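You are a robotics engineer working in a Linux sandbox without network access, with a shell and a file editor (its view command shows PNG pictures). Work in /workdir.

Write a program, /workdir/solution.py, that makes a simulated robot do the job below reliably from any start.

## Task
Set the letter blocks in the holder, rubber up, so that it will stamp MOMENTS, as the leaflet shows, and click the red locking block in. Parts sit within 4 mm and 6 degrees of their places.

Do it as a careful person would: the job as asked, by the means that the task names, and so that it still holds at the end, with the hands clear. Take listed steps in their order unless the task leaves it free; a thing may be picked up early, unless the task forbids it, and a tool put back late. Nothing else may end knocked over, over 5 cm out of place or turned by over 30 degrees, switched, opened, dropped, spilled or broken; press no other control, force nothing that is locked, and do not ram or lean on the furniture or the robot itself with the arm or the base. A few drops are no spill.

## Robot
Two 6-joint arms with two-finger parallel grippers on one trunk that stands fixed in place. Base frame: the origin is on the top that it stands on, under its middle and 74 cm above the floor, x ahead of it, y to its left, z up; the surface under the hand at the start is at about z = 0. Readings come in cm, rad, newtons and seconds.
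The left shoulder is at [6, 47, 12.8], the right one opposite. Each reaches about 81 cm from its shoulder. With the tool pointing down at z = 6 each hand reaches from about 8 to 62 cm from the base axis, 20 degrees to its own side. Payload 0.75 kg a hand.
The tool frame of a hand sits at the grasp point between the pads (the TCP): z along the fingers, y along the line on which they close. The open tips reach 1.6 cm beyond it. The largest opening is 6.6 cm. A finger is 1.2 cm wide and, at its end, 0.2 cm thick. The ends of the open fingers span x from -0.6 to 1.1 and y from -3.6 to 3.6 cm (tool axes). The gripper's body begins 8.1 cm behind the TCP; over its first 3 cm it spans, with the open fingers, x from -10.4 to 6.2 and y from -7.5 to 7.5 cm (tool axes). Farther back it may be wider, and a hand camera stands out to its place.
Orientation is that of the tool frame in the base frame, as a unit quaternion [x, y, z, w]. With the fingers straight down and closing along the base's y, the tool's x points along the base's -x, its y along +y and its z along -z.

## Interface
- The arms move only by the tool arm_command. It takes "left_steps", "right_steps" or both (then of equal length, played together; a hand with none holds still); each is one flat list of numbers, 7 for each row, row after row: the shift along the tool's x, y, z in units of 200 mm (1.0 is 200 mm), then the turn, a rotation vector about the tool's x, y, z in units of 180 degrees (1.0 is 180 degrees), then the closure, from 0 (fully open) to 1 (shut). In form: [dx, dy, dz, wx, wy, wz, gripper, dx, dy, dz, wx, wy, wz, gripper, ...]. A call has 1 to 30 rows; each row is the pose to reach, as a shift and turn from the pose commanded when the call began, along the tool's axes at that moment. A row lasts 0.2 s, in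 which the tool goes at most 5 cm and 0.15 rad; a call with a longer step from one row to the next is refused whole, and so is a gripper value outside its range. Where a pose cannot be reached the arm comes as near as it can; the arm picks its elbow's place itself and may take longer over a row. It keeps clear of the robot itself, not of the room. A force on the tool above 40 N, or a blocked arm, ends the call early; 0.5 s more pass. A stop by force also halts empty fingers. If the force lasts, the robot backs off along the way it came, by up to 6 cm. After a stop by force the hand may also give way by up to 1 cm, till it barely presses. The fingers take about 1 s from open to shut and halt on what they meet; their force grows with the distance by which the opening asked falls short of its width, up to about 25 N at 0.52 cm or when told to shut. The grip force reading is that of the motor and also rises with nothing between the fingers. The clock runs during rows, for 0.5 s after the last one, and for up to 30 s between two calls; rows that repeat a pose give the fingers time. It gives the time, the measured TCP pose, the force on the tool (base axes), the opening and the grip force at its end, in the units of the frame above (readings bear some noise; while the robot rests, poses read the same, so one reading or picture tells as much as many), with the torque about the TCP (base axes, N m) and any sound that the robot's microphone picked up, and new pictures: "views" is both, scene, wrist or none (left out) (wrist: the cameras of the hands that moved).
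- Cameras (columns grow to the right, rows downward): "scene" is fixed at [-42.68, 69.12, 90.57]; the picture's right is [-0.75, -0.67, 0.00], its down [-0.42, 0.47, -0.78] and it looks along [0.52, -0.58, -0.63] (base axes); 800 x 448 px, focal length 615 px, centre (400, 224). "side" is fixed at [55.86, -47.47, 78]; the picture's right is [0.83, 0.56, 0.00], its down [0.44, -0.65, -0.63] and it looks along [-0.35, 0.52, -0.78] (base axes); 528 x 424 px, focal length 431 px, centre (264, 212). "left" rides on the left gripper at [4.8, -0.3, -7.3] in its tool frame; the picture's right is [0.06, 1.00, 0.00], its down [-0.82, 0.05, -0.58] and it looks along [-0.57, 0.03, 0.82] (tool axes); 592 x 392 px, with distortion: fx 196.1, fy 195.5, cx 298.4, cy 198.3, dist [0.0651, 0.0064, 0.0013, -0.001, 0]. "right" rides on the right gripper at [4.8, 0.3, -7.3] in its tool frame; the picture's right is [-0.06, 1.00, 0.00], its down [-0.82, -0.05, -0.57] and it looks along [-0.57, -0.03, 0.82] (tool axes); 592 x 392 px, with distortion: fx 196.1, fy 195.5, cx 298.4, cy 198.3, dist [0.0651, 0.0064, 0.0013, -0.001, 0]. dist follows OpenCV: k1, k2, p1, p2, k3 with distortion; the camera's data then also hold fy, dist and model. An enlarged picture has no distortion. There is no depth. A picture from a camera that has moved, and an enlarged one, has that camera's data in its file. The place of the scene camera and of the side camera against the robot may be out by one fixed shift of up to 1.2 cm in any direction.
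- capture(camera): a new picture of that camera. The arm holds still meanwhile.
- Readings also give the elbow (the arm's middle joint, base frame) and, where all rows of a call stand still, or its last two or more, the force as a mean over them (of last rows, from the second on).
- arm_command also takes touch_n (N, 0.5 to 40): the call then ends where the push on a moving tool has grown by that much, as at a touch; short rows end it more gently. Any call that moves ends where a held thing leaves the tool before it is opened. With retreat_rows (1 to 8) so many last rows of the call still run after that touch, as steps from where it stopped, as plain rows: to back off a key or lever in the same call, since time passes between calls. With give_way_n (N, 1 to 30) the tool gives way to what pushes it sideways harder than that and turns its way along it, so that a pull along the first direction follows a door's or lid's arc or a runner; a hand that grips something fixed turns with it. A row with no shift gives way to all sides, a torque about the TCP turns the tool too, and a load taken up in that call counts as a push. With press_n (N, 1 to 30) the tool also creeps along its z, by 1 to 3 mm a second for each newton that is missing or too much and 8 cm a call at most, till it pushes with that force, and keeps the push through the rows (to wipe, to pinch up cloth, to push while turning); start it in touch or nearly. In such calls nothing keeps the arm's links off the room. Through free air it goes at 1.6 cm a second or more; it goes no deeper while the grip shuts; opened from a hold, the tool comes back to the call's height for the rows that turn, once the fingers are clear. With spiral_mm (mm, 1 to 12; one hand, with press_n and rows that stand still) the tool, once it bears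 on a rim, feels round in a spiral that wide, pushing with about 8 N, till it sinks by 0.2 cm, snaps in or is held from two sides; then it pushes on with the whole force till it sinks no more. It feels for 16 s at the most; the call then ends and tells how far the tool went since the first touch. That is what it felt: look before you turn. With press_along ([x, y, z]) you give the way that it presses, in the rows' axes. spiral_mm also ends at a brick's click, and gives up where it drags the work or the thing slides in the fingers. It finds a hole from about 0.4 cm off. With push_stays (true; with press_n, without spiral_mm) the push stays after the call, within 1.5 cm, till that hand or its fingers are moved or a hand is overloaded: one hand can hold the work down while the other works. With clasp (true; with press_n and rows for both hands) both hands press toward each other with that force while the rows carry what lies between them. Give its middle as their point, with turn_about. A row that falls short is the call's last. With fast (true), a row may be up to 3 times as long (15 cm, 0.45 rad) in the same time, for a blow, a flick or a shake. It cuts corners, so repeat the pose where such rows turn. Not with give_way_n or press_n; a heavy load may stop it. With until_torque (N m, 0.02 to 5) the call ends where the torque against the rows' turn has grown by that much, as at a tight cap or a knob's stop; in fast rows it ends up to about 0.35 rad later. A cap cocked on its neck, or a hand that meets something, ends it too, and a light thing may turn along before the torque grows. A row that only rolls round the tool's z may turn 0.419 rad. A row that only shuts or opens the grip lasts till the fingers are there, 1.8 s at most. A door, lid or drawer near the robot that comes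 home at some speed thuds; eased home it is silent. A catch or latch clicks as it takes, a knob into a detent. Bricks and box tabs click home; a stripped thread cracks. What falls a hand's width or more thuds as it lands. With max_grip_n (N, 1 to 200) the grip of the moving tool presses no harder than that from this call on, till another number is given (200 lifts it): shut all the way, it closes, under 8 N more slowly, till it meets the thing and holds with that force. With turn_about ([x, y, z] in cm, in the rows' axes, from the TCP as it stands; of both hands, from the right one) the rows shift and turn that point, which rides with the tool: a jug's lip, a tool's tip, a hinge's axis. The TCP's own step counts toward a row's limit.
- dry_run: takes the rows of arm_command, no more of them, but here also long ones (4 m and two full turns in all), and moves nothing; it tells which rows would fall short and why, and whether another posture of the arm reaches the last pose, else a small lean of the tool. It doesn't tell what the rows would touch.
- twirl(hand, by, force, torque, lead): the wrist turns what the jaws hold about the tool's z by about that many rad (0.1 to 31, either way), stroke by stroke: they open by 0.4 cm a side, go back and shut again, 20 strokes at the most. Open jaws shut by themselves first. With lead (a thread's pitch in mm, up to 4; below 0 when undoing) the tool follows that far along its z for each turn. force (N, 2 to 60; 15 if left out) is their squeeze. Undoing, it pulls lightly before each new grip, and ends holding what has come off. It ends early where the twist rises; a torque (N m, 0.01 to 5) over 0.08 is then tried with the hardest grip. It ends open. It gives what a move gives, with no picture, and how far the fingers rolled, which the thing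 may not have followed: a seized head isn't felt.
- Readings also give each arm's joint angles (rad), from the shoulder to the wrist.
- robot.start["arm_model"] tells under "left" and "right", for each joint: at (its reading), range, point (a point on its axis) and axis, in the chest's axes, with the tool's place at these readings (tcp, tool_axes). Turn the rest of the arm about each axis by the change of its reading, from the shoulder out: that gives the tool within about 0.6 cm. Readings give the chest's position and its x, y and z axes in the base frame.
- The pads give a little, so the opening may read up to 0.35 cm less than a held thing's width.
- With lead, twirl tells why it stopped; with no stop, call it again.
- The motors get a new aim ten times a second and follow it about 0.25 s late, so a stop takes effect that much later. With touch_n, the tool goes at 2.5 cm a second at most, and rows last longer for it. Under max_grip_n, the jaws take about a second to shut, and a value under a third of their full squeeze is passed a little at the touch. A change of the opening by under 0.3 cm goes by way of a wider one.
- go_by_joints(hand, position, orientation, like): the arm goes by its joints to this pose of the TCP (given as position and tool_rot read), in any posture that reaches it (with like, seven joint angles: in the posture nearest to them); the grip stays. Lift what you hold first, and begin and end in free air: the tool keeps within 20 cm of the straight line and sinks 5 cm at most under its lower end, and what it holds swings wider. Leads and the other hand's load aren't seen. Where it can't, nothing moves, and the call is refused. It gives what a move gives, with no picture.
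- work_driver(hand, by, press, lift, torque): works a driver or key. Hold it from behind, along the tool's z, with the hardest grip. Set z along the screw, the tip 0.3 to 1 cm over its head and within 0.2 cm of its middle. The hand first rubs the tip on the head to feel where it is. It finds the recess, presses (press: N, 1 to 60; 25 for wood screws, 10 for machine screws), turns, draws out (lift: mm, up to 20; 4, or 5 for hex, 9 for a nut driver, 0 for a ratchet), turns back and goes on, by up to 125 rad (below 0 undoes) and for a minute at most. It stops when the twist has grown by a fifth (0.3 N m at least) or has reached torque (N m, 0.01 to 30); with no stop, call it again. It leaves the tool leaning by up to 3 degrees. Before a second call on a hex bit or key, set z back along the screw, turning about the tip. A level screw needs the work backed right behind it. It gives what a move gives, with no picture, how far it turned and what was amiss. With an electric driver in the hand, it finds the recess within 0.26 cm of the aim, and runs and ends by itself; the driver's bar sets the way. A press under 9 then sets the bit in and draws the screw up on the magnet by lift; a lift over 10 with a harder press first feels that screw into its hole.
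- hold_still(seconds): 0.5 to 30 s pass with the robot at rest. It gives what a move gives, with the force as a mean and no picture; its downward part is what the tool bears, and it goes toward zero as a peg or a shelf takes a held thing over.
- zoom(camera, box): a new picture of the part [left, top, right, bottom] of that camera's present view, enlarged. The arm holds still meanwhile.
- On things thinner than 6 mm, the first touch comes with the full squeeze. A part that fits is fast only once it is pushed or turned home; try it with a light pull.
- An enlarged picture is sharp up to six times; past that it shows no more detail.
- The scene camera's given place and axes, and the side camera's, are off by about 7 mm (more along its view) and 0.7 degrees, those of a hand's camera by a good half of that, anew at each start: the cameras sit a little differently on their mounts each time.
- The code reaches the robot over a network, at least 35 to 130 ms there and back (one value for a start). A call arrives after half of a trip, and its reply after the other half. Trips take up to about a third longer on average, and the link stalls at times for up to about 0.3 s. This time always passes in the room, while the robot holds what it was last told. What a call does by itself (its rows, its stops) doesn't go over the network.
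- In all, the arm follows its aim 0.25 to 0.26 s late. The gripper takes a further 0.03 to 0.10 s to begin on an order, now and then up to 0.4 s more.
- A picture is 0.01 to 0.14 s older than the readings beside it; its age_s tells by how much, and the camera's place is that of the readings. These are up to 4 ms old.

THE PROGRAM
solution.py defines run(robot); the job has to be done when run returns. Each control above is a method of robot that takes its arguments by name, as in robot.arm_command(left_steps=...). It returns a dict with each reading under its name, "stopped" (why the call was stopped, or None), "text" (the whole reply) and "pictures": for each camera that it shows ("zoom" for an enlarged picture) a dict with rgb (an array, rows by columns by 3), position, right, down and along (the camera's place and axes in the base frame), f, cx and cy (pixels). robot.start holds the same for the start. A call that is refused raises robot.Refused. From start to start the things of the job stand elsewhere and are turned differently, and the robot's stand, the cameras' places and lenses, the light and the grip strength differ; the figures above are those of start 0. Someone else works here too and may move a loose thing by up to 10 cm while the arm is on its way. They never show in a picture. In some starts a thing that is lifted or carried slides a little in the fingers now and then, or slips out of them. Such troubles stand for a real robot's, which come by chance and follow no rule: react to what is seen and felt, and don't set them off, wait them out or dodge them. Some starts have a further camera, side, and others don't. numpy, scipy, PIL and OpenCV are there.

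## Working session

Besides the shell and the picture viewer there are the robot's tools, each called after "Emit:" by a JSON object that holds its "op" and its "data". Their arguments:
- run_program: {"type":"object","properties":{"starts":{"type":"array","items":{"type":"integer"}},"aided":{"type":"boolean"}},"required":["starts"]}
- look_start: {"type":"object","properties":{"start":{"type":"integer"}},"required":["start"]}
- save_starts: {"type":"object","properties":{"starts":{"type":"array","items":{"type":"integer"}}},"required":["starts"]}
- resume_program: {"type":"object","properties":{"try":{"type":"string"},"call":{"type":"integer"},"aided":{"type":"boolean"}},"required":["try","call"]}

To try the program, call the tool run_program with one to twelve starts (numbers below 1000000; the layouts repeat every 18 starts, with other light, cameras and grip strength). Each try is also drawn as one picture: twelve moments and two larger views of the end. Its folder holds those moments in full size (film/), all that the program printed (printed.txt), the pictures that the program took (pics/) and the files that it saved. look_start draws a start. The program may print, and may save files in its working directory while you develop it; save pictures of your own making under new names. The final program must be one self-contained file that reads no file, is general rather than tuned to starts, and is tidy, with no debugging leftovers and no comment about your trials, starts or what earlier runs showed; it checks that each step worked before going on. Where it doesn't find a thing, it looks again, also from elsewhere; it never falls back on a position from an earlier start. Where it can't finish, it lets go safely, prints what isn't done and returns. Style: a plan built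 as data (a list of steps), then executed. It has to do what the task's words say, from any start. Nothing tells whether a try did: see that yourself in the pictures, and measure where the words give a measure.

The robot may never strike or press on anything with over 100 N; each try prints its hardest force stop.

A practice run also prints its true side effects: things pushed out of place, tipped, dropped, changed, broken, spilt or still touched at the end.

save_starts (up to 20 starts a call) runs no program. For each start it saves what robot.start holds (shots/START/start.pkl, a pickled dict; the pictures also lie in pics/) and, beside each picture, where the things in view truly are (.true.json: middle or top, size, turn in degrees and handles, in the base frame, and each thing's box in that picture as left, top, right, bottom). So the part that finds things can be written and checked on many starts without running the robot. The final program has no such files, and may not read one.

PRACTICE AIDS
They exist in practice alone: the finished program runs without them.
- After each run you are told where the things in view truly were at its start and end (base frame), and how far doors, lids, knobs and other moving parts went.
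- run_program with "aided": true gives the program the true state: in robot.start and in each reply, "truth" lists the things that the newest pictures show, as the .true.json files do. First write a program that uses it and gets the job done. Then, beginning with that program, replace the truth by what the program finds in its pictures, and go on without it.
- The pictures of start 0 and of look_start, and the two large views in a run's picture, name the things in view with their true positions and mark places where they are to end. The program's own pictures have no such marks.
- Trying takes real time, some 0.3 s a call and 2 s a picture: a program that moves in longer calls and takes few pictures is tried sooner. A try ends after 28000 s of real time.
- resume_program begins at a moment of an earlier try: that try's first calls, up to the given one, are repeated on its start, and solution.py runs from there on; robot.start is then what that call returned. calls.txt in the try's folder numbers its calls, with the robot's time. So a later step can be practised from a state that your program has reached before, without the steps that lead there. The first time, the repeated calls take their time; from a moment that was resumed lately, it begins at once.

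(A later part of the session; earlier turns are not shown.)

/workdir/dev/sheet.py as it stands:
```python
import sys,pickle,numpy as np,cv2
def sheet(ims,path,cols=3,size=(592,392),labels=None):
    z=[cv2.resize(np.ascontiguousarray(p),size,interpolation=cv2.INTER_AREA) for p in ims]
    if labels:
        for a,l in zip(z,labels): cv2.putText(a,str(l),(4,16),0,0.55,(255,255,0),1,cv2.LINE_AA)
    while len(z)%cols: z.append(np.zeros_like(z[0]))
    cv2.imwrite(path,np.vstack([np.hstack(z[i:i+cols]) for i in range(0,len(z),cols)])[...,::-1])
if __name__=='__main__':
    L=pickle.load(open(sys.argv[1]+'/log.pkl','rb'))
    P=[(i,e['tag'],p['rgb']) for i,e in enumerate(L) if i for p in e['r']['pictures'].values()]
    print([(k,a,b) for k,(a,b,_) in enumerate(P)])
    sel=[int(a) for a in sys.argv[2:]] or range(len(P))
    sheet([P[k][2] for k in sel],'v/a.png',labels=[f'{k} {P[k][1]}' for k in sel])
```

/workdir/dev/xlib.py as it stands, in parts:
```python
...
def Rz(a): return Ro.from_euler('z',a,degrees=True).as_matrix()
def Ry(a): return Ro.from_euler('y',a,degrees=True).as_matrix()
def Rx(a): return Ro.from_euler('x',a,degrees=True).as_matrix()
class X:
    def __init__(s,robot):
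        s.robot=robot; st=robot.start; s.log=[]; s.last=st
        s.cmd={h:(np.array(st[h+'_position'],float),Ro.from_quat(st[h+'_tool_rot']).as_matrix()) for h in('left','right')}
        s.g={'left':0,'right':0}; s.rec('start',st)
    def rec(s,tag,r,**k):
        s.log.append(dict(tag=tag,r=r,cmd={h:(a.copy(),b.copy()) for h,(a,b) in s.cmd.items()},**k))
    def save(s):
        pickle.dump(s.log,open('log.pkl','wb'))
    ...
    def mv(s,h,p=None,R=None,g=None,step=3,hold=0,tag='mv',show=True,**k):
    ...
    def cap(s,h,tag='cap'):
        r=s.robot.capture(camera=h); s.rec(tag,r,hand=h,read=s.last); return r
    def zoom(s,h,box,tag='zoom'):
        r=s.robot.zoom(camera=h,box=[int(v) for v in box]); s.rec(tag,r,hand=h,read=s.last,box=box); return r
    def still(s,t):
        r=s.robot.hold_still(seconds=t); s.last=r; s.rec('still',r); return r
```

Emit:
{"op": "run_program", "data": {"starts": [0], "aided": true}}

```text
start 0: the program crashed; ended at 231 s after 94 calls; force stops 0; side effects: none; picture: runs/005_start0/film.png
truly, at the start (base frame, cm): pink letter block middle [41.2, -10.0, 2.0], turned 141.0 degrees; yellow letter block middle [35.2, -8.0, 2.0], turned 76.0 degrees; pink letter block middle [23.0, 25.3, 2.0], turned -119.0 degrees; green letter block middle [35.7, -31.1, 2.0], turned 131.0 degrees; blue letter block middle [12.1, -8.0, 1.4], turned -3.0 degrees; orange letter block middle [38.2, -18.8, 2.0], turned -98.0 degrees; white letter block middle [31.3, 6.9, 2.0], turned 62.0 degrees; red locking block middle [45.3, -2.4, 1.3], turned 89.0 degrees; grey letter block middle [30.0, -21.0, 2.0], turned -78.0 degrees; letter stamp holder middle [25.5, -1.0, 1.8], turned -90.0 degrees; blue project board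 middle [30.0, -1.0, 0.7], turned -90.0 degrees; purple letter block middle [36.0, 2.5, 2.0], turned -95.0 degrees; title stamp leaflet middle [58.6, 3.5, 13.3], turned -91.0 degrees
truly, at the end (base frame, cm): pink letter block middle [41.2, -10.0, 2.0], turned 141.0 degrees; yellow letter block middle [35.7, -7.9, 2.0], turned 91.0 degrees; pink letter block middle [23.0, 25.3, 2.0], turned -119.0 degrees; green letter block middle [35.7, -31.1, 2.0], turned 131.0 degrees; blue letter block middle [12.1, -8.0, 1.4], turned -3.0 degrees; orange letter block middle [38.2, -18.8, 2.0], turned -98.0 degrees; white letter block middle [31.3, 6.9, 2.0], turned 62.0 degrees; red locking block middle [45.3, -2.4, 1.3], turned 89.0 degrees; letter stamp holder middle [25.4, -1.0, 1.8], turned -90.0 degrees; blue project board middle [30.0, -1.0, 0.7], turned -90.0 degrees; purple letter block middle [36.0, 2.5, 2.0], turned -95.0 degrees; grey letter block middle [30.0, -21.0, 2.0], turned -78.0 degrees; title stamp leaflet middle [58.6, 3.5, 13.3], turned -91.0 degrees; pink twine spool middle [62.5, -55.0, 2.5], turned 90.0 degrees
 on the tool changed by as much as was asked; the commanded pose now lies on the row's line, as far along as the tool got
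    >> ["stopped in row 21 (right hand): the force on the tool changed by as much as was asked; the commanded pose now lies on the row's line, as far along as the tool got"]
mv right t 204.8 cmd [35.74 -7.72  4.2 ] err [-0.18 -0.19  0.01] rot [-0.73  0.41  0.16] F [0.4, 0.5, 0.1] gap 6.61 0.0 stop None
mv right t 206.1 cmd [35.2 -8.  12. ] err [-0.09 -0.4  -1.16] rot [-1.54  1.22  0.16] F [0.5, -0.3, -2.3] gap 6.61 0.0 stop None
mv right t 208.4 cmd [ 30 -30  20] err [0.22 0.21 0.17] rot [-0.08  0.41  0.65] F [3.0, 3.0, 0.1] gap 6.61 0.1 stop None
mv left t 212.1 cmd [40  0 15] err [-0.58  2.01  0.82] rot [-0.24  0.24  4.94] F [-1.1, 1.6, -0.6] gap 6.6 0.1 stop None
    >> ['left hand out of reach, approached as far as the arm can: row 15 (row 15: the arm is stretched; short by 2.3 cm and 0.087 rad)']
mv left t 214.2 cmd [45.2 -2.4  8. ] err [-0.47  2.61 -0.2 ] rot [0.59 0.67 4.81] F [4.9, -4.4, 1.1] gap 4.6 0.0 stop None
mv left t 216.8 cmd [45.2 -2.4  2.8] err [-0.34  2.52  0.89] rot [-0.07  0.19  4.88] F [2.1, -2.2, 1.2] gap 4.6 0.0 stop None
[([45.3, -2.4, 1.3], 89.0, 0)]
mv left t 219.9 cmd [45.2 -2.4  2.8] err [-0.41  2.58  0.74] rot [0.02 0.28 4.94] F [-1.3, 2.4, 0.8] gap 0.0 17.1 stop None
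[([45.3, -2.4, 1.3], 89.0, 0)]
mv left t 222.6 cmd [44 -1  9] err [-0.41  2.37 -0.66] rot [0.67 0.75 4.81] F [5.0, -6.4, 0.1] gap 0.0 17.6 stop None
[([45.3, -2.4, 1.3], 89.0, 0)]
mv left t 225.3 cmd [25.5  8.   8. ] err [-1.23  0.94  0.19] rot [0.51 0.27 4.86] F [3.3, -4.1, -0.8] gap 0.0 17.4 stop None
[([45.3, -2.4, 1.3], 89.0, 0)]
Traceback (most recent call last):
  File "solution.py", line 79, in run
    x.mv(h,x.cmd[h][0]+e,Rz(((90-yaw)+90)%180-90)@x.cmd[h][1],step=0.5); r=x.still(6); print(tr(r,'red'))
    ~~~~^^^^^^^^^^^^^^^^^^^^^^^^^^^^^^^^^^^^^^^^^^^^^^^^^^^^^^^^^^^^^^^
  File "solution.py", line 28, in mv
    r=s.robot.arm_command(**{h+'_steps':s.rows(h,p,R,s.g[h],step,hold)},**k)
Refused: steps must be a list of 7 to 210 entries
```

```bash
cd /workdir; cat $(ls -d runs/* | tail -1)/printed.txt | cut -c1-330
```

```text
mv left t 2.6 cmd [30 40 25] err [ 0.11 -0.04  0.02] rot [-0.57  0.34  0.  ] F [3.2, -0.8, 1.4] gap 6.6 0.0 stop None
mv right t 5.8 cmd [35.2 -8.  12. ] err [0.14 0.09 0.43] rot [ 0.3  -0.2  -0.38] F [0.2, 0.7, 2.3] gap 6.6 0.0 stop None
mv right t 8.9 cmd [35.2 -8.   3.6] err [0.18 0.15 0.68] rot [ 0.53 -0.31 -0.13] F [0.6, -0.1, 1.3] gap 6.6 0.1 stop None
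mv right t 12.0 cmd [35.2 -8.   3.6] err [0.17 0.13 0.63] rot [ 0.53 -0.31 -0.13] F [-1.9, -1.3, 3.4] gap 2.92 24.7 stop None
mv right t 14.1 cmd [35.2 -8.   9. ] err [-0.04 -0.16 -1.16] rot [-1.19  0.96 -0.06] F [-0.9, 0.4, -2.8] gap 2.92 24.3 stop None
mv right t 16.1 cmd [25.5 -5.   9. ] err [ 0.1   0.11 -0.79] rot [-1.13  0.32  0.  ] F [2.2, 5.7, -0.1] gap 2.92 25.4 stop None
    >> ["stopped in row 13 (right hand): the force on the tool changed by as much as was asked; the commanded pose now lies on the row's line, as far along as the tool got"]
0 0 [25.56, -4.98, 6.88] [([25.3, -5.1, 4.7], 91.0, 0)] -> [25.73, -4.84, 5.42] [([25.5, -4.9, 3.2], 91.0, 0)] [0.2, 0.7, 1.5] True
    >> ["stopped in row 8 (right hand): the force on the tool changed by as much as was asked; the commanded pose now lies on the row's line, as far along as the tool got"]
0.1 0 [25.75, -4.96, 6.93] [([25.5, -5.0, 4.7], 91.0, 0)] -> [25.63, -4.77, 6.32] [([25.4, -4.8, 4.1], 91.0, 0)] [0.7, 1.0, -0.4] True
    >> ["stopped in row 7 (right hand): the force on the tool changed by as much as was asked; the commanded pose now lies on the row's line, as far along as the tool got"]
0.2 0 [25.72, -4.97, 6.93] [([25.5, -5.1, 4.7], 91.0, 1)] -> [25.62, -4.99, 6.39] [([25.4, -5.1, 4.2], 91.0, 1)] [-1.9, -2.7, -0.7] True
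    >> ["stopped in row 7 (right hand): the force on the tool changed by as much as was asked; the commanded pose now lies on the row's line, as far along as the tool got"]
0.3 0 [25.8, -4.95, 7.03] [([25.6, -5.0, 4.8], 91.0, 1)] -> [25.86, -4.83, 6.51] [([25.7, -4.9, 4.3], 91.0, 1)] [0.3, 2.2, 3.8] True
    >> ["stopped in row 7 (right hand): the force on the tool changed by as much as was asked; the commanded pose now lies on the row's line, as far along as the tool got"]
0.4 0 [26.0, -4.91, 7.03] [([25.8, -5.0, 4.8], 91.0, 1)] -> [26.03, -4.85, 6.5] [([25.8, -4.9, 4.3], 91.0, 1)] [0.2, 0.7, 1.8] True
    >> ["stopped in row 13 (right hand): the force on the tool changed by as much as was asked; the commanded pose now lies on the row's line, as far along as the tool got"]
-0.1 0 [25.49, -4.96, 6.8] [([25.3, -5.1, 4.6], 91.0, 1)] -> [25.58, -4.92, 5.45] [([25.4, -5.0, 3.2], 91.0, 1)] [0.4, -1.3, -0.2] True
    >> ["stopped in row 13 (right hand): the force on the tool changed by as much as was asked; the commanded pose now lies on the row's line, as far along as the tool got"]
-0.2 0 [25.54, -5.07, 6.91] [([25.3, -5.1, 4.7], 91.0, 1)] -> [25.6, -4.87, 5.43] [([25.4, -4.9, 3.2], 91.0, 1)] [-0.2, 1.4, 2.9] True
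    >> ["stopped in row 12 (right hand): the force on the tool changed by as much as was asked; the commanded pose now lies on the row's line, as far along as the tool got"]
-0.3 0 [25.43, -4.98, 6.78] [([25.2, -5.1, 4.6], 91.0, 1)] -> [25.58, -4.82, 5.43] [([25.4, -4.9, 3.2], 91.0, 1)] [0.5, -0.3, 2.4] True
    >> ["stopped in row 12 (right hand): the force on the tool changed by as much as was asked; the commanded pose now lies on the row's line, as far along as the tool got"]
-0.4 0 [25.58, -4.8, 7.06] [([25.4, -4.8, 4.9], 91.0, 1)] -> [25.59, -4.54, 5.44] [([25.4, -4.6, 3.2], 91.0, 1)] [0.7, 3.9, 3.6] True
    >> ["stopped in row 7 (right hand): the force on the tool changed by as much as was asked; the commanded pose now lies on the row's line, as far along as the tool got"]
0 2 [25.76, -4.84, 6.92] [([25.6, -4.9, 4.7], 93.0, 1)] -> [25.87, -4.59, 6.47] [([25.7, -4.6, 4.3], 93.0, 1)] [-0.1, 0.4, 2.2] True
    >> ["stopped in row 8 (right hand): the force on the tool changed by as much as was asked; the commanded pose now lies on the row's line, as far along as the tool got"]
0 4 [25.8, -4.78, 7.02] [([25.7, -4.8, 4.8], 95.0, 1)] -> [25.87, -4.66, 6.48] [([25.7, -4.7, 4.3], 95.0, 2)] [-1.4, -1.9, 0.6] True
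    >> ["stopped in row 7 (right hand): the force on the tool changed by as much as was asked; the commanded pose now lies on the row's line, as far along as the tool got"]
0 -3 [25.84, -4.66, 6.96] [([25.6, -4.7, 4.8], 88.0, 1)] -> [25.83, -4.79, 6.49] [([25.6, -4.9, 4.3], 88.0, 1)] [-0.5, -2.2, 0.6] True
    >> ["stopped in row 7 (right hand): the force on the tool changed by as much as was asked; the commanded pose now lies on the row's line, as far along as the tool got"]
0 -5 [25.84, -4.76, 6.88] [([25.6, -4.9, 4.7], 86.0, 1)] -> [25.92, -4.59, 6.51] [([25.7, -4.7, 4.3], 86.0, 1)] [0.3, 1.9, 1.7] True
    >> ["stopped in row 7 (right hand): the force on the tool changed by as much as was asked; the commanded pose now lies on the row's line, as far along as the tool got"]
0 -7 [25.81, -4.85, 6.75] [([25.6, -4.9, 4.6], 84.0, 1)] -> [25.94, -4.56, 6.47] [([25.7, -4.6, 4.3], 84.0, 1)] [0.6, 1.2, 3.1] True
mv right t 197.5 cmd [35.2 -8.   9. ] err [ 0.32 -0.04  0.25] rot [ 0.89 -0.57 -0.65] F [-2.4, -4.1, -1.2] gap 2.92 25.0 stop None
mv right t 202.5 cmd [35.2 -8.   3. ] err [0.54 0.28 1.2 ] rot [ 1.38 -0.89 -0.81] F [1.1, 1.5, 2.8] gap 2.92 25.1 stop stopped in row 21 (right hand): the force on the tool changed by as much as was asked; the commanded pose now lies on the row's line, as far along as the tool got
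    >> ["stopped in row 21 (right hand): the force on the tool changed by as much as was asked; the commanded pose now lies on the row's line, as far along as the tool got"]
mv right t 204.8 cmd [35.74 -7.72  4.2 ] err [-0.18 -0.19  0.01] rot [-0.73  0.41  0.16] F [0.4, 0.5, 0.1] gap 6.61 0.0 stop None
mv right t 206.1 cmd [35.2 -8.  12. ] err [-0.09 -0.4  -1.16] rot [-1.54  1.22  0.16] F [0.5, -0.3, -2.3] gap 6.61 0.0 stop None
mv right t 208.4 cmd [ 30 -30  20] err [0.22 0.21 0.17] rot [-0.08  0.41  0.65] F [3.0, 3.0, 0.1] gap 6.61 0.1 stop None
mv left t 212.1 cmd [40  0 15] err [-0.58  2.01  0.82] rot [-0.24  0.24  4.94] F [-1.1, 1.6, -0.6] gap 6.6 0.1 stop None
    >> ['left hand out of reach, approached as far as the arm can: row 15 (row 15: the arm is stretched; short by 2.3 cm and 0.087 rad)']
mv left t 214.2 cmd [45.2 -2.4  8. ] err [-0.47  2.61 -0.2 ] rot [0.59 0.67 4.81] F [4.9, -4.4, 1.1] gap 4.6 0.0 stop None
mv left t 216.8 cmd [45.2 -2.4  2.8] err [-0.34  2.52  0.89] rot [-0.07  0.19  4.88] F [2.1, -2.2, 1.2] gap 4.6 0.0 stop None
[([45.3, -2.4, 1.3], 89.0, 0)]
mv left t 219.9 cmd [45.2 -2.4  2.8] err [-0.41  2.58  0.74] rot [0.02 0.28 4.94] F [-1.3, 2.4, 0.8] gap 0.0 17.1 stop None
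[([45.3, -2.4, 1.3], 89.0, 0)]
mv left t 222.6 cmd [44 -1  9] err [-0.41  2.37 -0.66] rot [0.67 0.75 4.81] F [5.0, -6.4, 0.1] gap 0.0 17.6 stop None
[([45.3, -2.4, 1.3], 89.0, 0)]
mv left t 225.3 cmd [25.5  8.   8. ] err [-1.23  0.94  0.19] rot [0.51 0.27 4.86] F [3.3, -4.1, -0.8] gap 0.0 17.4 stop None
[([45.3, -2.4, 1.3], 89.0, 0)]
Traceback (most recent call last):
  File "solution.py", line 79, in run
    x.mv(h,x.cmd[h][0]+e,Rz(((90-yaw)+90)%180-90)@x.cmd[h][1],step=0.5); r=x.still(6); print(tr(r,'red'))
    ~~~~^^^^^^^^^^^^^^^^^^^^^^^^^^^^^^^^^^^^^^^^^^^^^^^^^^^^^^^^^^^^^^^
  File "solution.py", line 28, in mv
    r=s.robot.arm_command(**{h+'_steps':s.rows(h,p,R,s.g[h],step,hold)},**k)
Refused: steps must be a list of 7 to 210 entries
```

```bash
cd /workdir
python3 - <<'EOF'
import pickle,numpy as np,cv2,json
d=pickle.load(open('shots/0/start.pkl','rb'))
print(d['arm_model'].keys())
def load(p):
    c=json.load(open(p+'.json')); c['rgb']=cv2.imread(p+'.png'); return c
def rect(c,z,x0,x1,y0,y1,s):
    X,Y=np.meshgrid(np.arange(x1,x0,-1/s),np.arange(y1,y0,-1/s),indexing='ij')
    P=np.stack([X,Y,X*0+z],-1)-c['position']
    u=c['cx']+c['f']*(P@c['right'])/(P@c['along']); v=c['cy']+c['f']*(P@c['down'])/(P@c['along'])
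    return cv2.remap(c['rgb'],u.astype('f4'),v.astype('f4'),cv2.INTER_LINEAR)
c=load('runs/002_start0/pics/009_zoom')
im=rect(c,0.6,15,45,-20,20,30)
im=cv2.convertScaleAbs(im,alpha=1.8)
for i in range(0,41,5): cv2.putText(im,str(20-i),(i*30,12),0,0.4,(0,255,255)); cv2.line(im,(i*30,0),(i*30,25),(0,255,255))
for i in range(0,31,5): cv2.putText(im,str(45-i),(0,i*30),0,0.4,(0,255,255)); cv2.line(im,(0,i*30),(25,i*30),(0,255,255))
cv2.imwrite('v/a.png',im)
EOF
```

```text
dict_keys(['left', 'right'])
```

View /workdir/v/a.png

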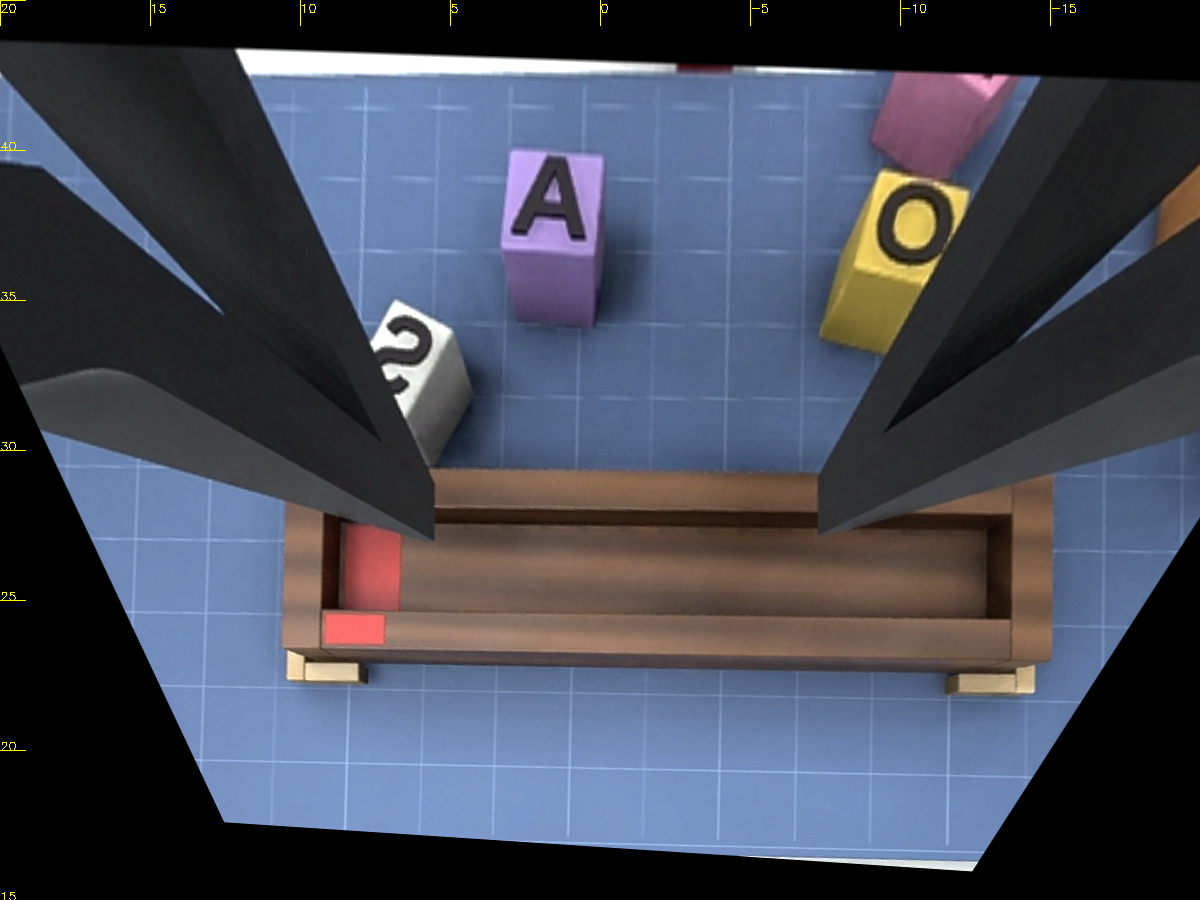

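```bash
cd /workdir; cat > dev/p00_head.py <<'EOF'
"""Set the letter blocks of the title stamp in their holder and click the red locking block in.

Lengths are in cm and angles in rad. A pose is a 4 x 4 matrix in the base frame unless named otherwise.
"""
import itertools
import math
from dataclasses import dataclass, field

import cv2
import numpy as np
from scipy.spatial.transform import Rotation

EOF
cat > dev/p10_geom.py <<'EOF'

# ---------------------------------------------------------------- poses

X, Y, Z = np.eye(3)
DEG = math.pi / 180


def turn(vector):
    """Rotation matrix of a rotation vector."""
    return cv2.Rodrigues(np.asarray(vector, float))[0]


def turn_vector(rotation):
    return Rotation.from_matrix(rotation).as_rotvec()


def make_pose(rotation=np.eye(3), position=(0, 0, 0)):
    pose = np.eye(4)
    pose[:3, :3], pose[:3, 3] = rotation, position
    return pose


def invert(pose):
    return make_pose(pose[:3, :3].T, -pose[:3, :3].T @ pose[:3, 3])


def apply(pose, points):
    return np.asarray(points, float) @ pose[:3, :3].T + pose[:3, 3]


def shifted(pose, offset):
    return make_pose(pose[:3, :3], pose[:3, 3] + offset)


def nudged(pose, step):
    """The pose shifted by step[:3] and turned about its own origin by step[3:], both in base axes."""
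    return make_pose(turn(step[3:]) @ pose[:3, :3], pose[:3, 3] + step[:3])


def difference(pose, origin):
    """The step by which nudged() takes origin to pose."""
    return np.r_[pose[:3, 3] - origin[:3, 3], turn_vector(pose[:3, :3] @ origin[:3, :3].T)]


def unit(vectors):
    return vectors / np.maximum(np.linalg.norm(vectors, axis=-1, keepdims=True), 1e-12)


def length(vector):
    return float(np.linalg.norm(vector))


def wrap(angle):
    return (angle + math.pi) % (2 * math.pi) - math.pi


def box_distance(points, pose, half):
    """Signed distance of points from a box."""
    beyond = np.abs((points - pose[:3, 3]) @ pose[:3, :3]) - half
    return np.linalg.norm(np.maximum(beyond, 0), axis=-1) + np.minimum(beyond.max(axis=-1), 0)


def box_hides(eye, points, pose, half):
    """Which of the points the box hides from the eye."""
    start = (eye - pose[:3, 3]) @ pose[:3, :3]
    ray = (points - eye) @ pose[:3, :3] + 1e-9
    first, second = (-half - start) / ray, (half - start) / ray
    enter, leave = np.minimum(first, second).max(axis=-1), np.maximum(first, second).min(axis=-1)
    return (enter < leave) & (enter < 1) & (leave > 0)

EOF
cat > dev/p20_kin.py <<'EOF'

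# ---------------------------------------------------------------- arm geometry

class Linkage:
    """Kinematics of one arm: yaw, shoulder, elbow and a roll-pitch-roll wrist."""

    def __init__(self, model, chest):
        used = [0, 1, 3, 4, 5, 6]
        points = np.array(model["point"])
        self.limits = np.array(model["range"])[used]
        self.sign = np.sign(model["axis"][0][2])
        self.shoulder = points[1] + chest
        upper = points[3] - points[1]
        self.upper = length(upper)
        self.crank = math.acos(upper[2] / self.upper) * np.sign(upper[:2] @ self.heading(model["at"][0])[:2]) - model["at"][1]
        self.fore = length(points[5] - points[3])
        self.hand = length(np.array(model["tcp"]) - points[5])

    def heading(self, yaw):
        return np.array([math.cos(yaw), self.sign * math.sin(yaw), 0])

    def chain(self, joints):
        """Elbow, wrist and tool pose at these joint angles."""
        yaw, lift, bend, roll, pitch, spin = joints
        ahead = self.heading(yaw)
        elbow = self.shoulder + self.upper * (math.sin(lift + self.crank) * ahead + math.cos(lift + self.crank) * Z)
        forearm = turn(self.sign * yaw * Z) @ turn((lift + bend) * Y)
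        wrist = elbow + self.fore * forearm[:, 2]
        tool = forearm @ turn(self.sign * roll * Z) @ turn(pitch * Y) @ turn(self.sign * spin * Z)
        return elbow, wrist, make_pose(tool, wrist + self.hand * tool[:, 2])

    def forward(self, joints):
        return self.chain(joints)[2]

    def solve(self, pose, spare=0.0):
        """Elbow-up joint angles for a tool pose, or None; spare (0 to 1) asks for room around the pose."""
        reach = pose[:3, 3] - self.hand * pose[:3, 2] - self.shoulder
        span = length(reach)
        if not 15 < span < self.upper + self.fore - 0.4 - 1.2 * spare:
            return None
        yaw = self.sign * math.atan2(reach[1], reach[0])
        rise = math.acos((self.upper ** 2 + span ** 2 - self.fore ** 2) / (2 * self.upper * span))
        inner = math.acos((self.upper ** 2 + self.fore ** 2 - span ** 2) / (2 * self.upper * self.fore))
        lift = math.acos(reach[2] / span) - rise - self.crank
        bend = math.pi - inner + self.crank
        wrist = (turn(self.sign * yaw * Z) @ turn((lift + bend) * Y)).T @ pose[:3, :3]
        pitch = math.acos(np.clip(wrist[2, 2], -1, 1))
        roll = self.sign * math.atan2(wrist[1, 2], wrist[0, 2])
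        spin = self.sign * math.atan2(wrist[2, 1], -wrist[2, 0])
        joints = np.array([yaw, lift, bend, roll, pitch, spin])
        margin = 0.02 + 0.13 * spare
        inside = np.all(joints > self.limits[:, 0] + margin) and np.all(joints < self.limits[:, 1] - margin)
        return joints if inside and pitch > 0.25 + 0.15 * spare and abs(roll) < 1.9 else None

EOF
cat > dev/t_kin.py <<'EOF'
import pickle,numpy as np
exec(''.join(open(f'dev/{n}.py').read() for n in ['p00_head','p10_geom','p20_kin']))
for s in (0,6,16):
    d=pickle.load(open(f'shots/{s}/start.pkl','rb'))
    for h in ('left','right'):
        k=Linkage(d['arm_model'][h],np.array(d['chest position']))
        q=np.delete(d[h+'_joint angles'],2)
        P=make_pose(Rotation.from_quat(d[h+'_tool_rot']).as_matrix(),d[h+'_position'])
        print(k.upper,k.fore,k.hand,k.crank,np.round(difference(k.forward(q),P),3),np.round(k.solve(P)-q,3))
EOF
python3 dev/t_kin.py
```

```text
30.59227843754041 30.006592608958456 19.972929179266618 0.19577533684888973 [-0.045  0.005  0.045 -0.     0.001 -0.001] [-0.     0.001  0.    -0.001 -0.001  0.001]
30.5858889032181 29.999283324772946 19.98246481293036 0.19587837130105656 [-0.02  -0.02  -0.013 -0.001  0.003 -0.001] [ 0.001 -0.001  0.001 -0.002 -0.003 -0.001]
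30.59002124876673 29.996759825021105 19.97227578419645 0.1960981052146324 [ 0.004  0.019  0.06   0.     0.    -0.002] [ 0.001 -0.     0.002  0.    -0.002  0.003]
30.583990910278533 29.993070866451802 19.97126435656991 0.19607493816218696 [-0.004 -0.006  0.032  0.001  0.002 -0.   ] [ 0.002 -0.     0.001 -0.002 -0.002  0.001]
30.588360531417827 29.998538297723776 19.972128078900354 0.19593828956690007 [ 0.006 -0.021 -0.048  0.     0.001 -0.001] [-0.001 -0.001 -0.     0.     0.     0.   ]
30.587123107608534 30.00144329861482 19.971835168556744 0.19602794241061694 [ 0.007 -0.046 -0.004  0.001  0.002 -0.   ] [ 0.002 -0.001  0.001 -0.001 -0.001  0.002]
```

```bash
cd /workdir; cat > dev/e4.py <<'EOF'
def run(robot):
    x=X_(robot); st=robot.start
    K={h:Linkage(st['arm_model'][h],np.array(st['chest position'])) for h in('left','right')}
    x.mv('left',[25,42,25],D); x.mv('right',[25,-42,25],D)
    r=x.cap('scene'); 
    H=[t for t in r['truth'] if 'holder' in t['name']][0]; hx,hy,_=H['centre']
    def go(h,p,R,tag,zoom=None):
        P=make_pose(R,p); q=K[h].solve(P,0.3)
        if q is None: print('unreachable',h,p); return False
        P0=make_pose(x.cmd[h][1],x.cmd[h][0]); q0=K[h].solve(P0)
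        n=int(np.abs(q-q0).max()/1.2)+1
        for i in range(1,n+1):
            Q=K[h].forward(q0+(q-q0)*i/n)
            x.mv(h,P0[:3,3]+(P[:3,3]-P0[:3,3])*i/n,Q[:3,:3],hold=3*(i==n),show=False,step=4)
        x.cap(h,tag)
        if zoom: x.zoom(h,zoom,tag)
        return True
    for h,s in (('right',-1),('left',1)):
        G=Rz(-90*s)@D
        # fingers against the table
        go(h,[25,s*42,12],G,'fing')
        for g in (0,0.55,0.9):
            x.mv(h,g=g,hold=6); x.zoom(h,[198,110,398,243],'fing')
        x.mv(h,g=0,hold=4)
        go(h,[hx,hy+s*22,24],G,'survey')
        go(h,[hx,hy+s*4,24],G,'survey')
        go(h,[hx,hy-s*2,12],G,'holder',[148,0,448,200])
        go(h,[hx,hy+s*9,8],G,'holder',[148,20,448,220])
        go(h,[hx+3,hy+s*4,12],D,'holder',[98,0,498,265])
        go(h,[hx+1,hy+s*8,9],Ry(-20)@D,'holder',[148,20,448,220])
        go(h,[hx+2,hy+s*6,9],Rz(80*s)@D,'holder',[148,20,448,220])
        go(h,[hx+2,hy+s*16,10],Rx(25*s)@G,'holder')
        go(h,[hx+2,hy+s*16,10],Rx(-25*s)@G,'holder')
        go(h,[hx+2,hy+s*14,12],Rz(-170*s)@D,'holder')
        go(h,[hx+8,hy+s*24,10],Rz(-120*s)@D,'board')
        go(h,[hx,hy+s*24,10],Rz(20*s)@D,'board')
        go(h,[hx,hy+s*6,10],G,'holder')
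        # settling
        T=x.cmd[h][0].copy(); R=G
        for dT in ([0,0,-3],[0.2,0,0],[-0.15,0.2,0.3]):
            T=T+dT; x.mv(h,T,R,hold=2,step=1,tag='step')
            for i in range(3):
                p,Q=x.pose(h); e=T-p; w=turn_vector(R@Q.T)
                rows=(list(R.T@e/20)+list(R.T@w/np.pi)+[0])*4+[0]*7
                r=robot.arm_command(**{h+'_steps':[float(v) for v in rows]}); x.last=r
                p,Q=x.pose(h); print('  settle',r['time_s'],np.round(p-T,2),np.round(np.degrees(turn_vector(Q@R.T)),2))
        x.mv(h,T+[0,0,4],R)
        q=K[h].solve(make_pose(R,T+[0,0,4]))
        for k in range(2):
            r=robot.go_by_joints(hand=h,position=[float(v) for v in T+[0,0,4]],orientation=[float(v) for v in Rotation.from_matrix(R).as_quat()],like=[float(v) for v in np.insert(q,2,0)]); x.last=r
            print('gbj',r['time_s'],r['stopped'],np.round(x.pose(h)[0]-T-[0,0,4],2),[l for l in r['text'].split('\n') if not l.startswith(('time_s','left_','right_','chest'))])
        x.still(8); print(np.round(x.pose(h)[0]-T-[0,0,4],2))
        go(h,[25,s*42,25],G,'park')
    x.save()
EOF
sed 's/^class X:/class X_:/' dev/xlib.py > dev/xl.py; cat dev/p00_head.py dev/p10_geom.py dev/p20_kin.py dev/xl.py dev/e4.py > solution.py
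```

```text
(no output)
```

Emit:
{"op": "run_program", "data": {"starts": [0,3,10,13], "aided": true}}

```text
start 0: the program crashed; ended at 6 s after 3 calls; force stops 0; side effects: none; picture: runs/006_start0/film.png
truly, at the start (base frame, cm): pink letter block middle [41.2, -10.0, 2.0], turned 141.0 degrees; yellow letter block middle [35.2, -8.0, 2.0], turned 76.0 degrees; pink letter block middle [23.0, 25.3, 2.0], turned -119.0 degrees; green letter block middle [35.7, -31.1, 2.0], turned 131.0 degrees; blue letter block middle [12.1, -8.0, 1.4], turned -3.0 degrees; orange letter block middle [38.2, -18.8, 2.0], turned -98.0 degrees; white letter block middle [31.3, 6.9, 2.0], turned 62.0 degrees; red locking block middle [45.3, -2.4, 1.3], turned 89.0 degrees; grey letter block middle [30.0, -21.0, 2.0], turned -78.0 degrees; letter stamp holder middle [25.5, -1.0, 1.8], turned -90.0 degrees; blue project board middle [30.0, -1.0, 0.7], turned -90.0 degrees; purple letter block middle [36.0, 2.5, 2.0], turned -95.0 degrees; title stamp leaflet middle [58.6, 3.5, 13.3], turned -91.0 degrees
truly, at the end (base frame, cm): pink letter block middle [41.2, -10.0, 2.0], turned 141.0 degrees; yellow letter block middle [35.2, -8.0, 2.0], turned 76.0 degrees; pink letter block middle [23.0, 25.3, 2.0], turned -119.0 degrees; green letter block middle [35.7, -31.1, 2.0], turned 131.0 degrees; blue letter block middle [12.1, -8.0, 1.4], turned -3.0 degrees; orange letter block middle [38.2, -18.8, 2.0], turned -98.0 degrees; white letter block middle [31.3, 6.9, 2.0], turned 62.0 degrees; red locking block middle [45.3, -2.4, 1.3], turned 89.0 degrees; grey letter block middle [30.0, -21.0, 2.0], turned -78.0 degrees; folded cream baby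 top middle [40.2, 73.6, 3.4], turned -89.0 degrees; folded blue baby top middle [40.4, 73.8, 1.4], turned -91.0 degrees; cream keepsake tray middle [40.2, 74.0, 1.3], turned -90.0 degrees; green twine spool middle [61.5, 54.0, 2.5], turned 90.0 degrees
mv left t 2.7 cmd [25 42 25] err [0.14 0.12 0.2 ] rot [-0.57 -0.23  0.  ] F [2.5, -0.3, 1.3] gap 6.6 0.0 stop None
mv right t 5.7 cmd [ 25 -42  25] err [0.18 0.12 0.03] rot [ 0.46 -0.23 -0.23] F [2.1, 1.1, 1.1] gap 6.6 0.0 stop None
Traceback (most recent call last):
  File "solution.py", line 184, in run
    H=[t for t in r['truth'] if 'holder' in t['name']][0]; hx,hy,_=H['centre']
      ~~~~~~~~~~~~~~~~~~~~~~~~~~~~~~~~~~~~~~~~~~~~~~~~^^^
IndexError: list index out of range

start 3: the program ran to its end; ended at 193 s after 128 calls; force stops 0; side effects: none; picture: runs/006_start3/film.png
truly, at the start (base frame, cm): pink letter block middle [18.2, -6.3, 2.0], turned -47.0 degrees; yellow letter block middle [10.7, 27.8, 1.4], turned -21.0 degrees; pink letter block middle [28.9, 27.6, 1.7], turned -44.0 degrees; green letter block middle [42.7, -21.0, 2.0], turned 61.0 degrees; blue letter block middle [15.1, 6.2, 1.7], turned -91.0 degrees; orange letter block middle [27.9, 9.9, 2.0], turned -106.0 degrees; white letter block middle [41.7, 11.9, 2.0], turned 167.0 degrees; red locking block middle [41.2, -1.6, 1.9], turned 116.0 degrees; letter stamp holder middle [25.5, -6.0, 1.8], turned -90.0 degrees; purple letter block middle [36.0, -2.5, 2.0], turned -95.0 degrees; blue project board middle [30.0, -6.0, 0.7], turned -90.0 degrees; grey letter block middle [30.0, -26.0, 2.0], turned -78.0 degrees; title stamp leaflet middle [58.2, -5.2, 13.3], turned -89.0 degrees
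truly, at the end (base frame, cm): pink letter block middle [18.2, -6.3, 2.0], turned -47.0 degrees; yellow letter block middle [10.7, 27.8, 1.4], turned -21.0 degrees; pink letter block middle [28.9, 27.6, 1.7], turned -44.0 degrees; green letter block middle [42.7, -21.0, 2.0], turned 61.0 degrees; blue letter block middle [15.1, 6.2, 1.7], turned -91.0 degrees; orange letter block middle [27.9, 9.9, 2.0], turned -106.0 degrees; white letter block middle [41.7, 11.9, 2.0], turned 167.0 degrees; red locking block middle [41.2, -1.6, 1.9], turned 116.0 degrees; grey letter block middle [30.0, -26.0, 2.0], turned -78.0 degrees; folded cream baby top middle [40.2, 68.6, 3.4], turned -89.0 degrees; folded blue baby top middle [40.4, 68.8, 1.4], turned -91.0 degrees; cream keepsake tray middle [40.2, 69.0, 1.3], turned -90.0 degrees; letter stamp holder middle [25.5, -6.0, 1.8], turned -90.0 degrees; green twine spool middle [61.5, 49.0, 2.5], turned 90.0 degrees; blue project board middle [30.0, -6.0, 0.7], turned -90.0 degrees
ettle 73.7 [-0.01 -0.04 -0.13] [-0.16  0.    0.  ]
step right t 75.0 cmd [ 25.7 -12.    7. ] err [-0.09 -0.08 -0.13] rot [-0.16  0.    0.  ] F [-0.2, 0.1, 0.3] gap 6.58 0.0 stop None
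  settle 76.6 [-0.05 -0.05 -0.08] [0. 0. 0.]
  settle 78.2 [-0.04 -0.05 -0.07] [0. 0. 0.]
  settle 79.9 [-0.04 -0.05 -0.06] [ 0.08 -0.08  0.  ]
step right t 81.1 cmd [ 25.55 -11.8    7.3 ] err [ 0.1  -0.2  -0.28] rot [0. 0. 0.] F [-1.0, -2.6, -2.2] gap 6.58 0.1 stop None
  settle 82.8 [-0.01 -0.06 -0.09] [0. 0. 0.]
  settle 84.4 [-0.01 -0.06 -0.09] [0. 0. 0.]
  settle 86.1 [ 0.   -0.05 -0.07] [ 0.08 -0.08  0.  ]
mv right t 87.1 cmd [ 25.55 -11.8   11.3 ] err [-0.11 -0.22 -0.77] rot [-0.73  0.41  0.  ] F [-0.6, -0.5, -2.5] gap 6.58 0.1 stop None
gbj 88.0 None [-0.11 -0.24 -0.72] []
gbj 88.8 None [-0.11 -0.23 -0.72] []
[-0.09 -0.2  -0.69]
mv left t 107.2 cmd [25. 42. 12.] err [ 0.15 -0.03  0.27] rot [-0.41 -0.41  0.16] F [0.4, 0.1, 1.1] gap 6.57 0.1 stop None
mv left t 109.9 cmd [25. 42. 12.] err [ 0.12 -0.02  0.22] rot [-0.41 -0.24  0.16] F [1.2, -0.3, 1.5] gap 2.97 0.0 stop None
mv left t 112.5 cmd [25. 42. 12.] err [ 0.1  -0.01  0.2 ] rot [-0.41 -0.24  0.16] F [0.5, -0.1, 0.7] gap 0.61 0.0 stop None
mv left t 115.1 cmd [25. 42. 12.] err [ 0.09 -0.01  0.19] rot [-0.41 -0.24  0.16] F [-0.2, 0.0, 0.0] gap 6.56 0.0 stop None
unreachable left [25.5, -2.0, 24]
unreachable left [25.5, -8.0, 12]
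step left t 161.0 cmd [25.5  0.   7. ] err [ 0.23 -0.12  0.3 ] rot [ 0.08 -0.4   0.4 ] F [0.0, -1.0, 2.1] gap 6.56 0.0 stop None
  settle 162.6 [ 0.12  0.07 -0.11] [ 0.73 -0.08 -0.  ]
  settle 164.3 [ 0.1  -0.01 -0.24] [0.32 0.   0.08]
  settle 165.9 [ 0.18  0.05 -0.25] [ 0.65 -0.32 -0.  ]
step left t 167.1 cmd [25.7  0.   7. ] err [ 0.03  0.06 -0.25] rot [ 0.65 -0.32 -0.  ] F [-1.4, 2.6, 0.4] gap 6.56 0.1 stop None
  settle 168.8 [ 0.03  0.02 -0.25] [ 0.41 -0.08 -0.16]
  settle 170.4 [ 0.04  0.13 -0.23] [ 0.65  0.   -0.16]
  settle 172.1 [ 0.08  0.04 -0.25] [ 0.41 -0.24  0.32]
step left t 173.3 cmd [25.55  0.2   7.3 ] err [ 0.21 -0.11 -0.59] rot [ 0.49 -0.16  0.32] F [1.7, -3.1, 0.1] gap 6.56 0.1 stop None
  settle 174.9 [ 0.16  0.1  -0.6 ] [ 0.97  0.   -0.  ]
  settle 176.6 [ 0.18  0.09 -0.63] [ 0.73 -0.24 -0.  ]
  settle 178.2 [ 0.    0.15 -0.6 ] [ 0.89  0.41 -0.  ]
mv left t 179.5 cmd [25.55  0.2  11.3 ] err [-0.03  0.37 -1.33] rot [ 1.78  0.49 -0.  ] F [-1.4, 1.3, -1.9] gap 6.56 0.1 stop None
gbj 180.3 None [-0.06  0.34 -1.25] []
gbj 181.2 None [-0.08  0.33 -1.24] []
[-0.1   0.28 -1.18]

start 10: the program ran to its end; ended at 183 s after 128 calls; force stops 0; side effects: none; picture: runs/006_start10/film.png
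truly, at the start (base frame, cm): pink letter block middle [20.2, -5.9, 1.8], turned 6.0 degrees; yellow letter block middle [36.6, 6.0, 2.0], turned -146.0 degrees; pink letter block middle [28.1, 24.0, 2.0], turned 12.0 degrees; green letter block middle [46.1, -24.8, 2.0], turned -94.0 degrees; blue letter block middle [22.9, 4.1, 2.0], turned -89.0 degrees; orange letter block middle [45.5, -7.2, 2.0], turned 26.0 degrees; white letter block middle [30.5, 14.2, 2.0], turned -170.0 degrees; red locking block middle [47.7, 4.3, 1.9], turned 93.0 degrees; letter stamp holder middle [30.5, -6.0, 1.8], turned -90.0 degrees; blue project board middle [35.0, -6.0, 0.7], turned -90.0 degrees; purple letter block middle [41.0, -2.5, 2.0], turned -95.0 degrees; grey letter block middle [35.0, -26.0, 2.0], turned -78.0 degrees; title stamp leaflet middle [62.9, -4.3, 13.3], turned -88.0 degrees; green twine spool middle [66.5, 49.0, 2.5], turned 90.0 degrees; folded cream baby top middle [45.2, 68.6, 3.4], turned -89.0 degrees
truly, at the end (base frame, cm): pink letter block middle [20.2, -5.9, 1.8], turned 6.0 degrees; yellow letter block middle [36.6, 6.0, 2.0], turned -146.0 degrees; pink letter block middle [28.1, 24.0, 2.0], turned 12.0 degrees; green letter block middle [46.1, -24.8, 2.0], turned -94.0 degrees; blue letter block middle [22.9, 4.1, 2.0], turned -89.0 degrees; orange letter block middle [45.5, -7.2, 2.0], turned 26.0 degrees; white letter block middle [30.5, 14.2, 2.0], turned -170.0 degrees; red locking block middle [47.7, 4.3, 1.9], turned 93.0 degrees; grey letter block middle [35.0, -26.0, 2.0], turned -78.0 degrees; folded cream baby top middle [45.2, 68.6, 3.4], turned -89.0 degrees; folded blue baby top middle [45.4, 68.8, 1.4], turned -91.0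 degrees; cream keepsake tray middle [45.2, 69.0, 1.3], turned -90.0 degrees; letter stamp holder middle [30.5, -6.0, 1.8], turned -90.0 degrees
-0.03 -0.06] [0. 0. 0.]
step right t 70.6 cmd [ 30.7 -12.    7. ] err [-0.17 -0.03 -0.05] rot [0.   0.   0.08] F [-0.8, -0.4, -0.5] gap 6.61 0.0 stop None
  settle 72.2 [-0.01 -0.07  0.01] [ 0.16 -0.    0.16]
  settle 73.7 [-0.01 -0.06  0.01] [ 0.16 -0.   -0.16]
  settle 75.3 [-0.01 -0.04  0.02] [ 0.16 -0.   -0.16]
step right t 76.4 cmd [ 30.55 -11.8    7.3 ] err [-0.08 -0.18 -0.16] rot [-0.08  0.08  0.08] F [-1.5, -1.4, -1.2] gap 6.61 0.0 stop None
  settle 78.0 [0.02 0.05 0.15] [ 0.16 -0.    0.16]
  settle 79.5 [0.01 0.07 0.05] [ 0.24 -0.08  0.16]
  settle 81.1 [0.   0.06 0.05] [ 0.24 -0.08  0.16]
mv right t 82.0 cmd [ 30.55 -11.8   11.3 ] err [-0.2  -0.16 -0.83] rot [-0.81  0.65  0.16] F [1.1, 0.1, -2.6] gap 6.61 0.0 stop None
gbj 82.8 None [-0.22 -0.22 -0.79] []
gbj 83.6 None [-0.22 -0.22 -0.79] []
[-0.19 -0.18 -0.76]
mv left t 101.2 cmd [25. 42. 12.] err [0.17 0.02 0.23] rot [-0.4  -0.57  0.08] F [-0.5, 0.6, 1.9] gap 6.62 0.1 stop None
mv left t 103.7 cmd [25. 42. 12.] err [0.11 0.02 0.07] rot [-0.4  -0.57  0.08] F [1.2, -0.6, 1.3] gap 3.0 0.0 stop None
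mv left t 105.9 cmd [25. 42. 12.] err [0.09 0.02 0.05] rot [-0.4  -0.57  0.08] F [1.3, -0.4, 0.2] gap 0.62 0.0 stop None
mv left t 108.3 cmd [25. 42. 12.] err [0.06 0.03 0.03] rot [-0.4  -0.57  0.08] F [1.1, -1.2, 1.3] gap 6.61 0.1 stop None
unreachable left [30.5, -2.0, 24]
unreachable left [30.5, -8.0, 12]
step left t 151.2 cmd [30.5  0.   7. ] err [ 0.29 -0.11  0.32] rot [ 0.08 -0.57  0.16] F [0.7, -1.5, 1.4] gap 6.61 0.1 stop None
  settle 152.7 [ 0.21  0.01 -0.11] [ 0.24 -0.41 -0.32]
  settle 154.3 [ 0.16  0.08 -0.11] [ 0.49 -0.32 -0.  ]
  settle 156.0 [ 0.22 -0.04 -0.17] [ 0.16 -0.49 -0.  ]
step left t 157.2 cmd [30.7  0.   7. ] err [ 0.05  0.12 -0.14] rot [ 0.57 -0.41 -0.  ] F [-2.5, 4.6, -0.3] gap 6.61 0.0 stop None
  settle 158.7 [ 0.11  0.13 -0.09] [ 0.49 -0.32 -0.16]
  settle 160.5 [ 0.14  0.08 -0.1 ] [ 0.41 -0.41 -0.16]
  settle 162.1 [ 0.12  0.12 -0.1 ] [ 0.49 -0.32 -0.16]
step left t 163.2 cmd [30.55  0.2   7.3 ] err [ 0.24 -0.04 -0.39] rot [ 0.65 -0.32 -0.08] F [-0.2, -0.6, -0.9] gap 6.61 0.1 stop None
  settle 164.8 [ 0.1   0.14 -0.77] [ 0.97 -0.16 -0.16]
  settle 166.3 [ 0.07  0.19 -0.71] [ 1.13  0.   -0.16]
  settle 168.0 [ 0.12  0.11 -0.63] [ 0.89 -0.08 -0.08]
mv left t 169.0 cmd [30.55  0.2  11.3 ] err [ 0.07  0.17 -1.76] rot [ 2.11  0.49 -0.16] F [0.2, -0.4, -2.8] gap 6.61 0.0 stop None
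gbj 169.7 None [-0.05  0.11 -1.7 ] []
gbj 170.6 None [-0.06  0.12 -1.69] []
[-0.08  0.16 -1.61]

start 13: the program crashed; ended at 5 s after 3 calls; force stops 0; side effects: none; picture: runs/006_start13/film.png
truly, at the start (base frame, cm): pink letter block middle [29.5, 13.4, 2.0], turned 83.0 degrees; yellow letter block middle [34.8, -21.3, 2.0], turned 107.0 degrees; pink letter block middle [24.2, 37.6, 1.4], turned -148.0 degrees; green letter block middle [43.2, -20.3, 2.0], turned 86.0 degrees; blue letter block middle [42.5, 16.5, 2.0], turned 124.0 degrees; orange letter block middle [22.0, -35.5, 1.2], turned 65.0 degrees; white letter block middle [32.3, -40.6, 1.4], turned -30.0 degrees; red locking block middle [42.5, -8.5, 1.9], turned 41.0 degrees; purple letter block middle [36.0, 2.5, 2.0], turned -95.0 degrees; grey letter block middle [30.0, -21.0, 2.0], turned -78.0 degrees; blue project board middle [30.0, -1.0, 0.7], turned -90.0 degrees; letter stamp holder middle [25.5, -1.0, 1.8], turned -90.0 degrees; title stamp leaflet middle [58.0, -1.0, 13.3], turned -90.0 degrees
truly, at the end (base frame, cm): pink letter block middle [29.5, 13.4, 2.0], turned 83.0 degrees; yellow letter block middle [34.8, -21.3, 2.0], turned 107.0 degrees; pink letter block middle [24.2, 37.6, 1.4], turned -148.0 degrees; green letter block middle [43.2, -20.3, 2.0], turned 86.0 degrees; blue letter block middle [42.5, 16.5, 2.0], turned 124.0 degrees; orange letter block middle [22.0, -35.5, 1.2], turned 65.0 degrees; white letter block middle [32.3, -40.6, 1.4], turned -30.0 degrees; red locking block middle [42.5, -8.5, 1.9], turned 41.0 degrees; grey letter block middle [30.0, -21.0, 2.0], turned -78.0 degrees; folded cream baby top middle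 [40.2, 73.6, 3.4], turned -89.0 degrees; folded blue baby top middle [40.4, 73.8, 1.4], turned -91.0 degrees; cream keepsake tray middle [40.2, 74.0, 1.3], turned -90.0 degrees; green twine spool middle [61.5, 54.0, 2.5], turned 90.0 degrees
mv left t 2.3 cmd [25 42 25] err [ 0.18 -0.07  0.07] rot [-0.46 -0.34  0.  ] F [2.2, -1.0, 1.3] gap 6.59 0.1 stop None
mv right t 5.3 cmd [ 25 -42  25] err [ 0.2  -0.03 -0.01] rot [ 0.46 -0.23 -0.34] F [2.1, 0.5, 1.2] gap 6.62 0.0 stop None
Traceback (most recent call last):
  File "solution.py", line 184, in run
    H=[t for t in r['truth'] if 'holder' in t['name']][0]; hx,hy,_=H['centre']
      ~~~~~~~~~~~~~~~~~~~~~~~~~~~~~~~~~~~~~~~~~~~~~~~~^^^
IndexError: list index out of range
```

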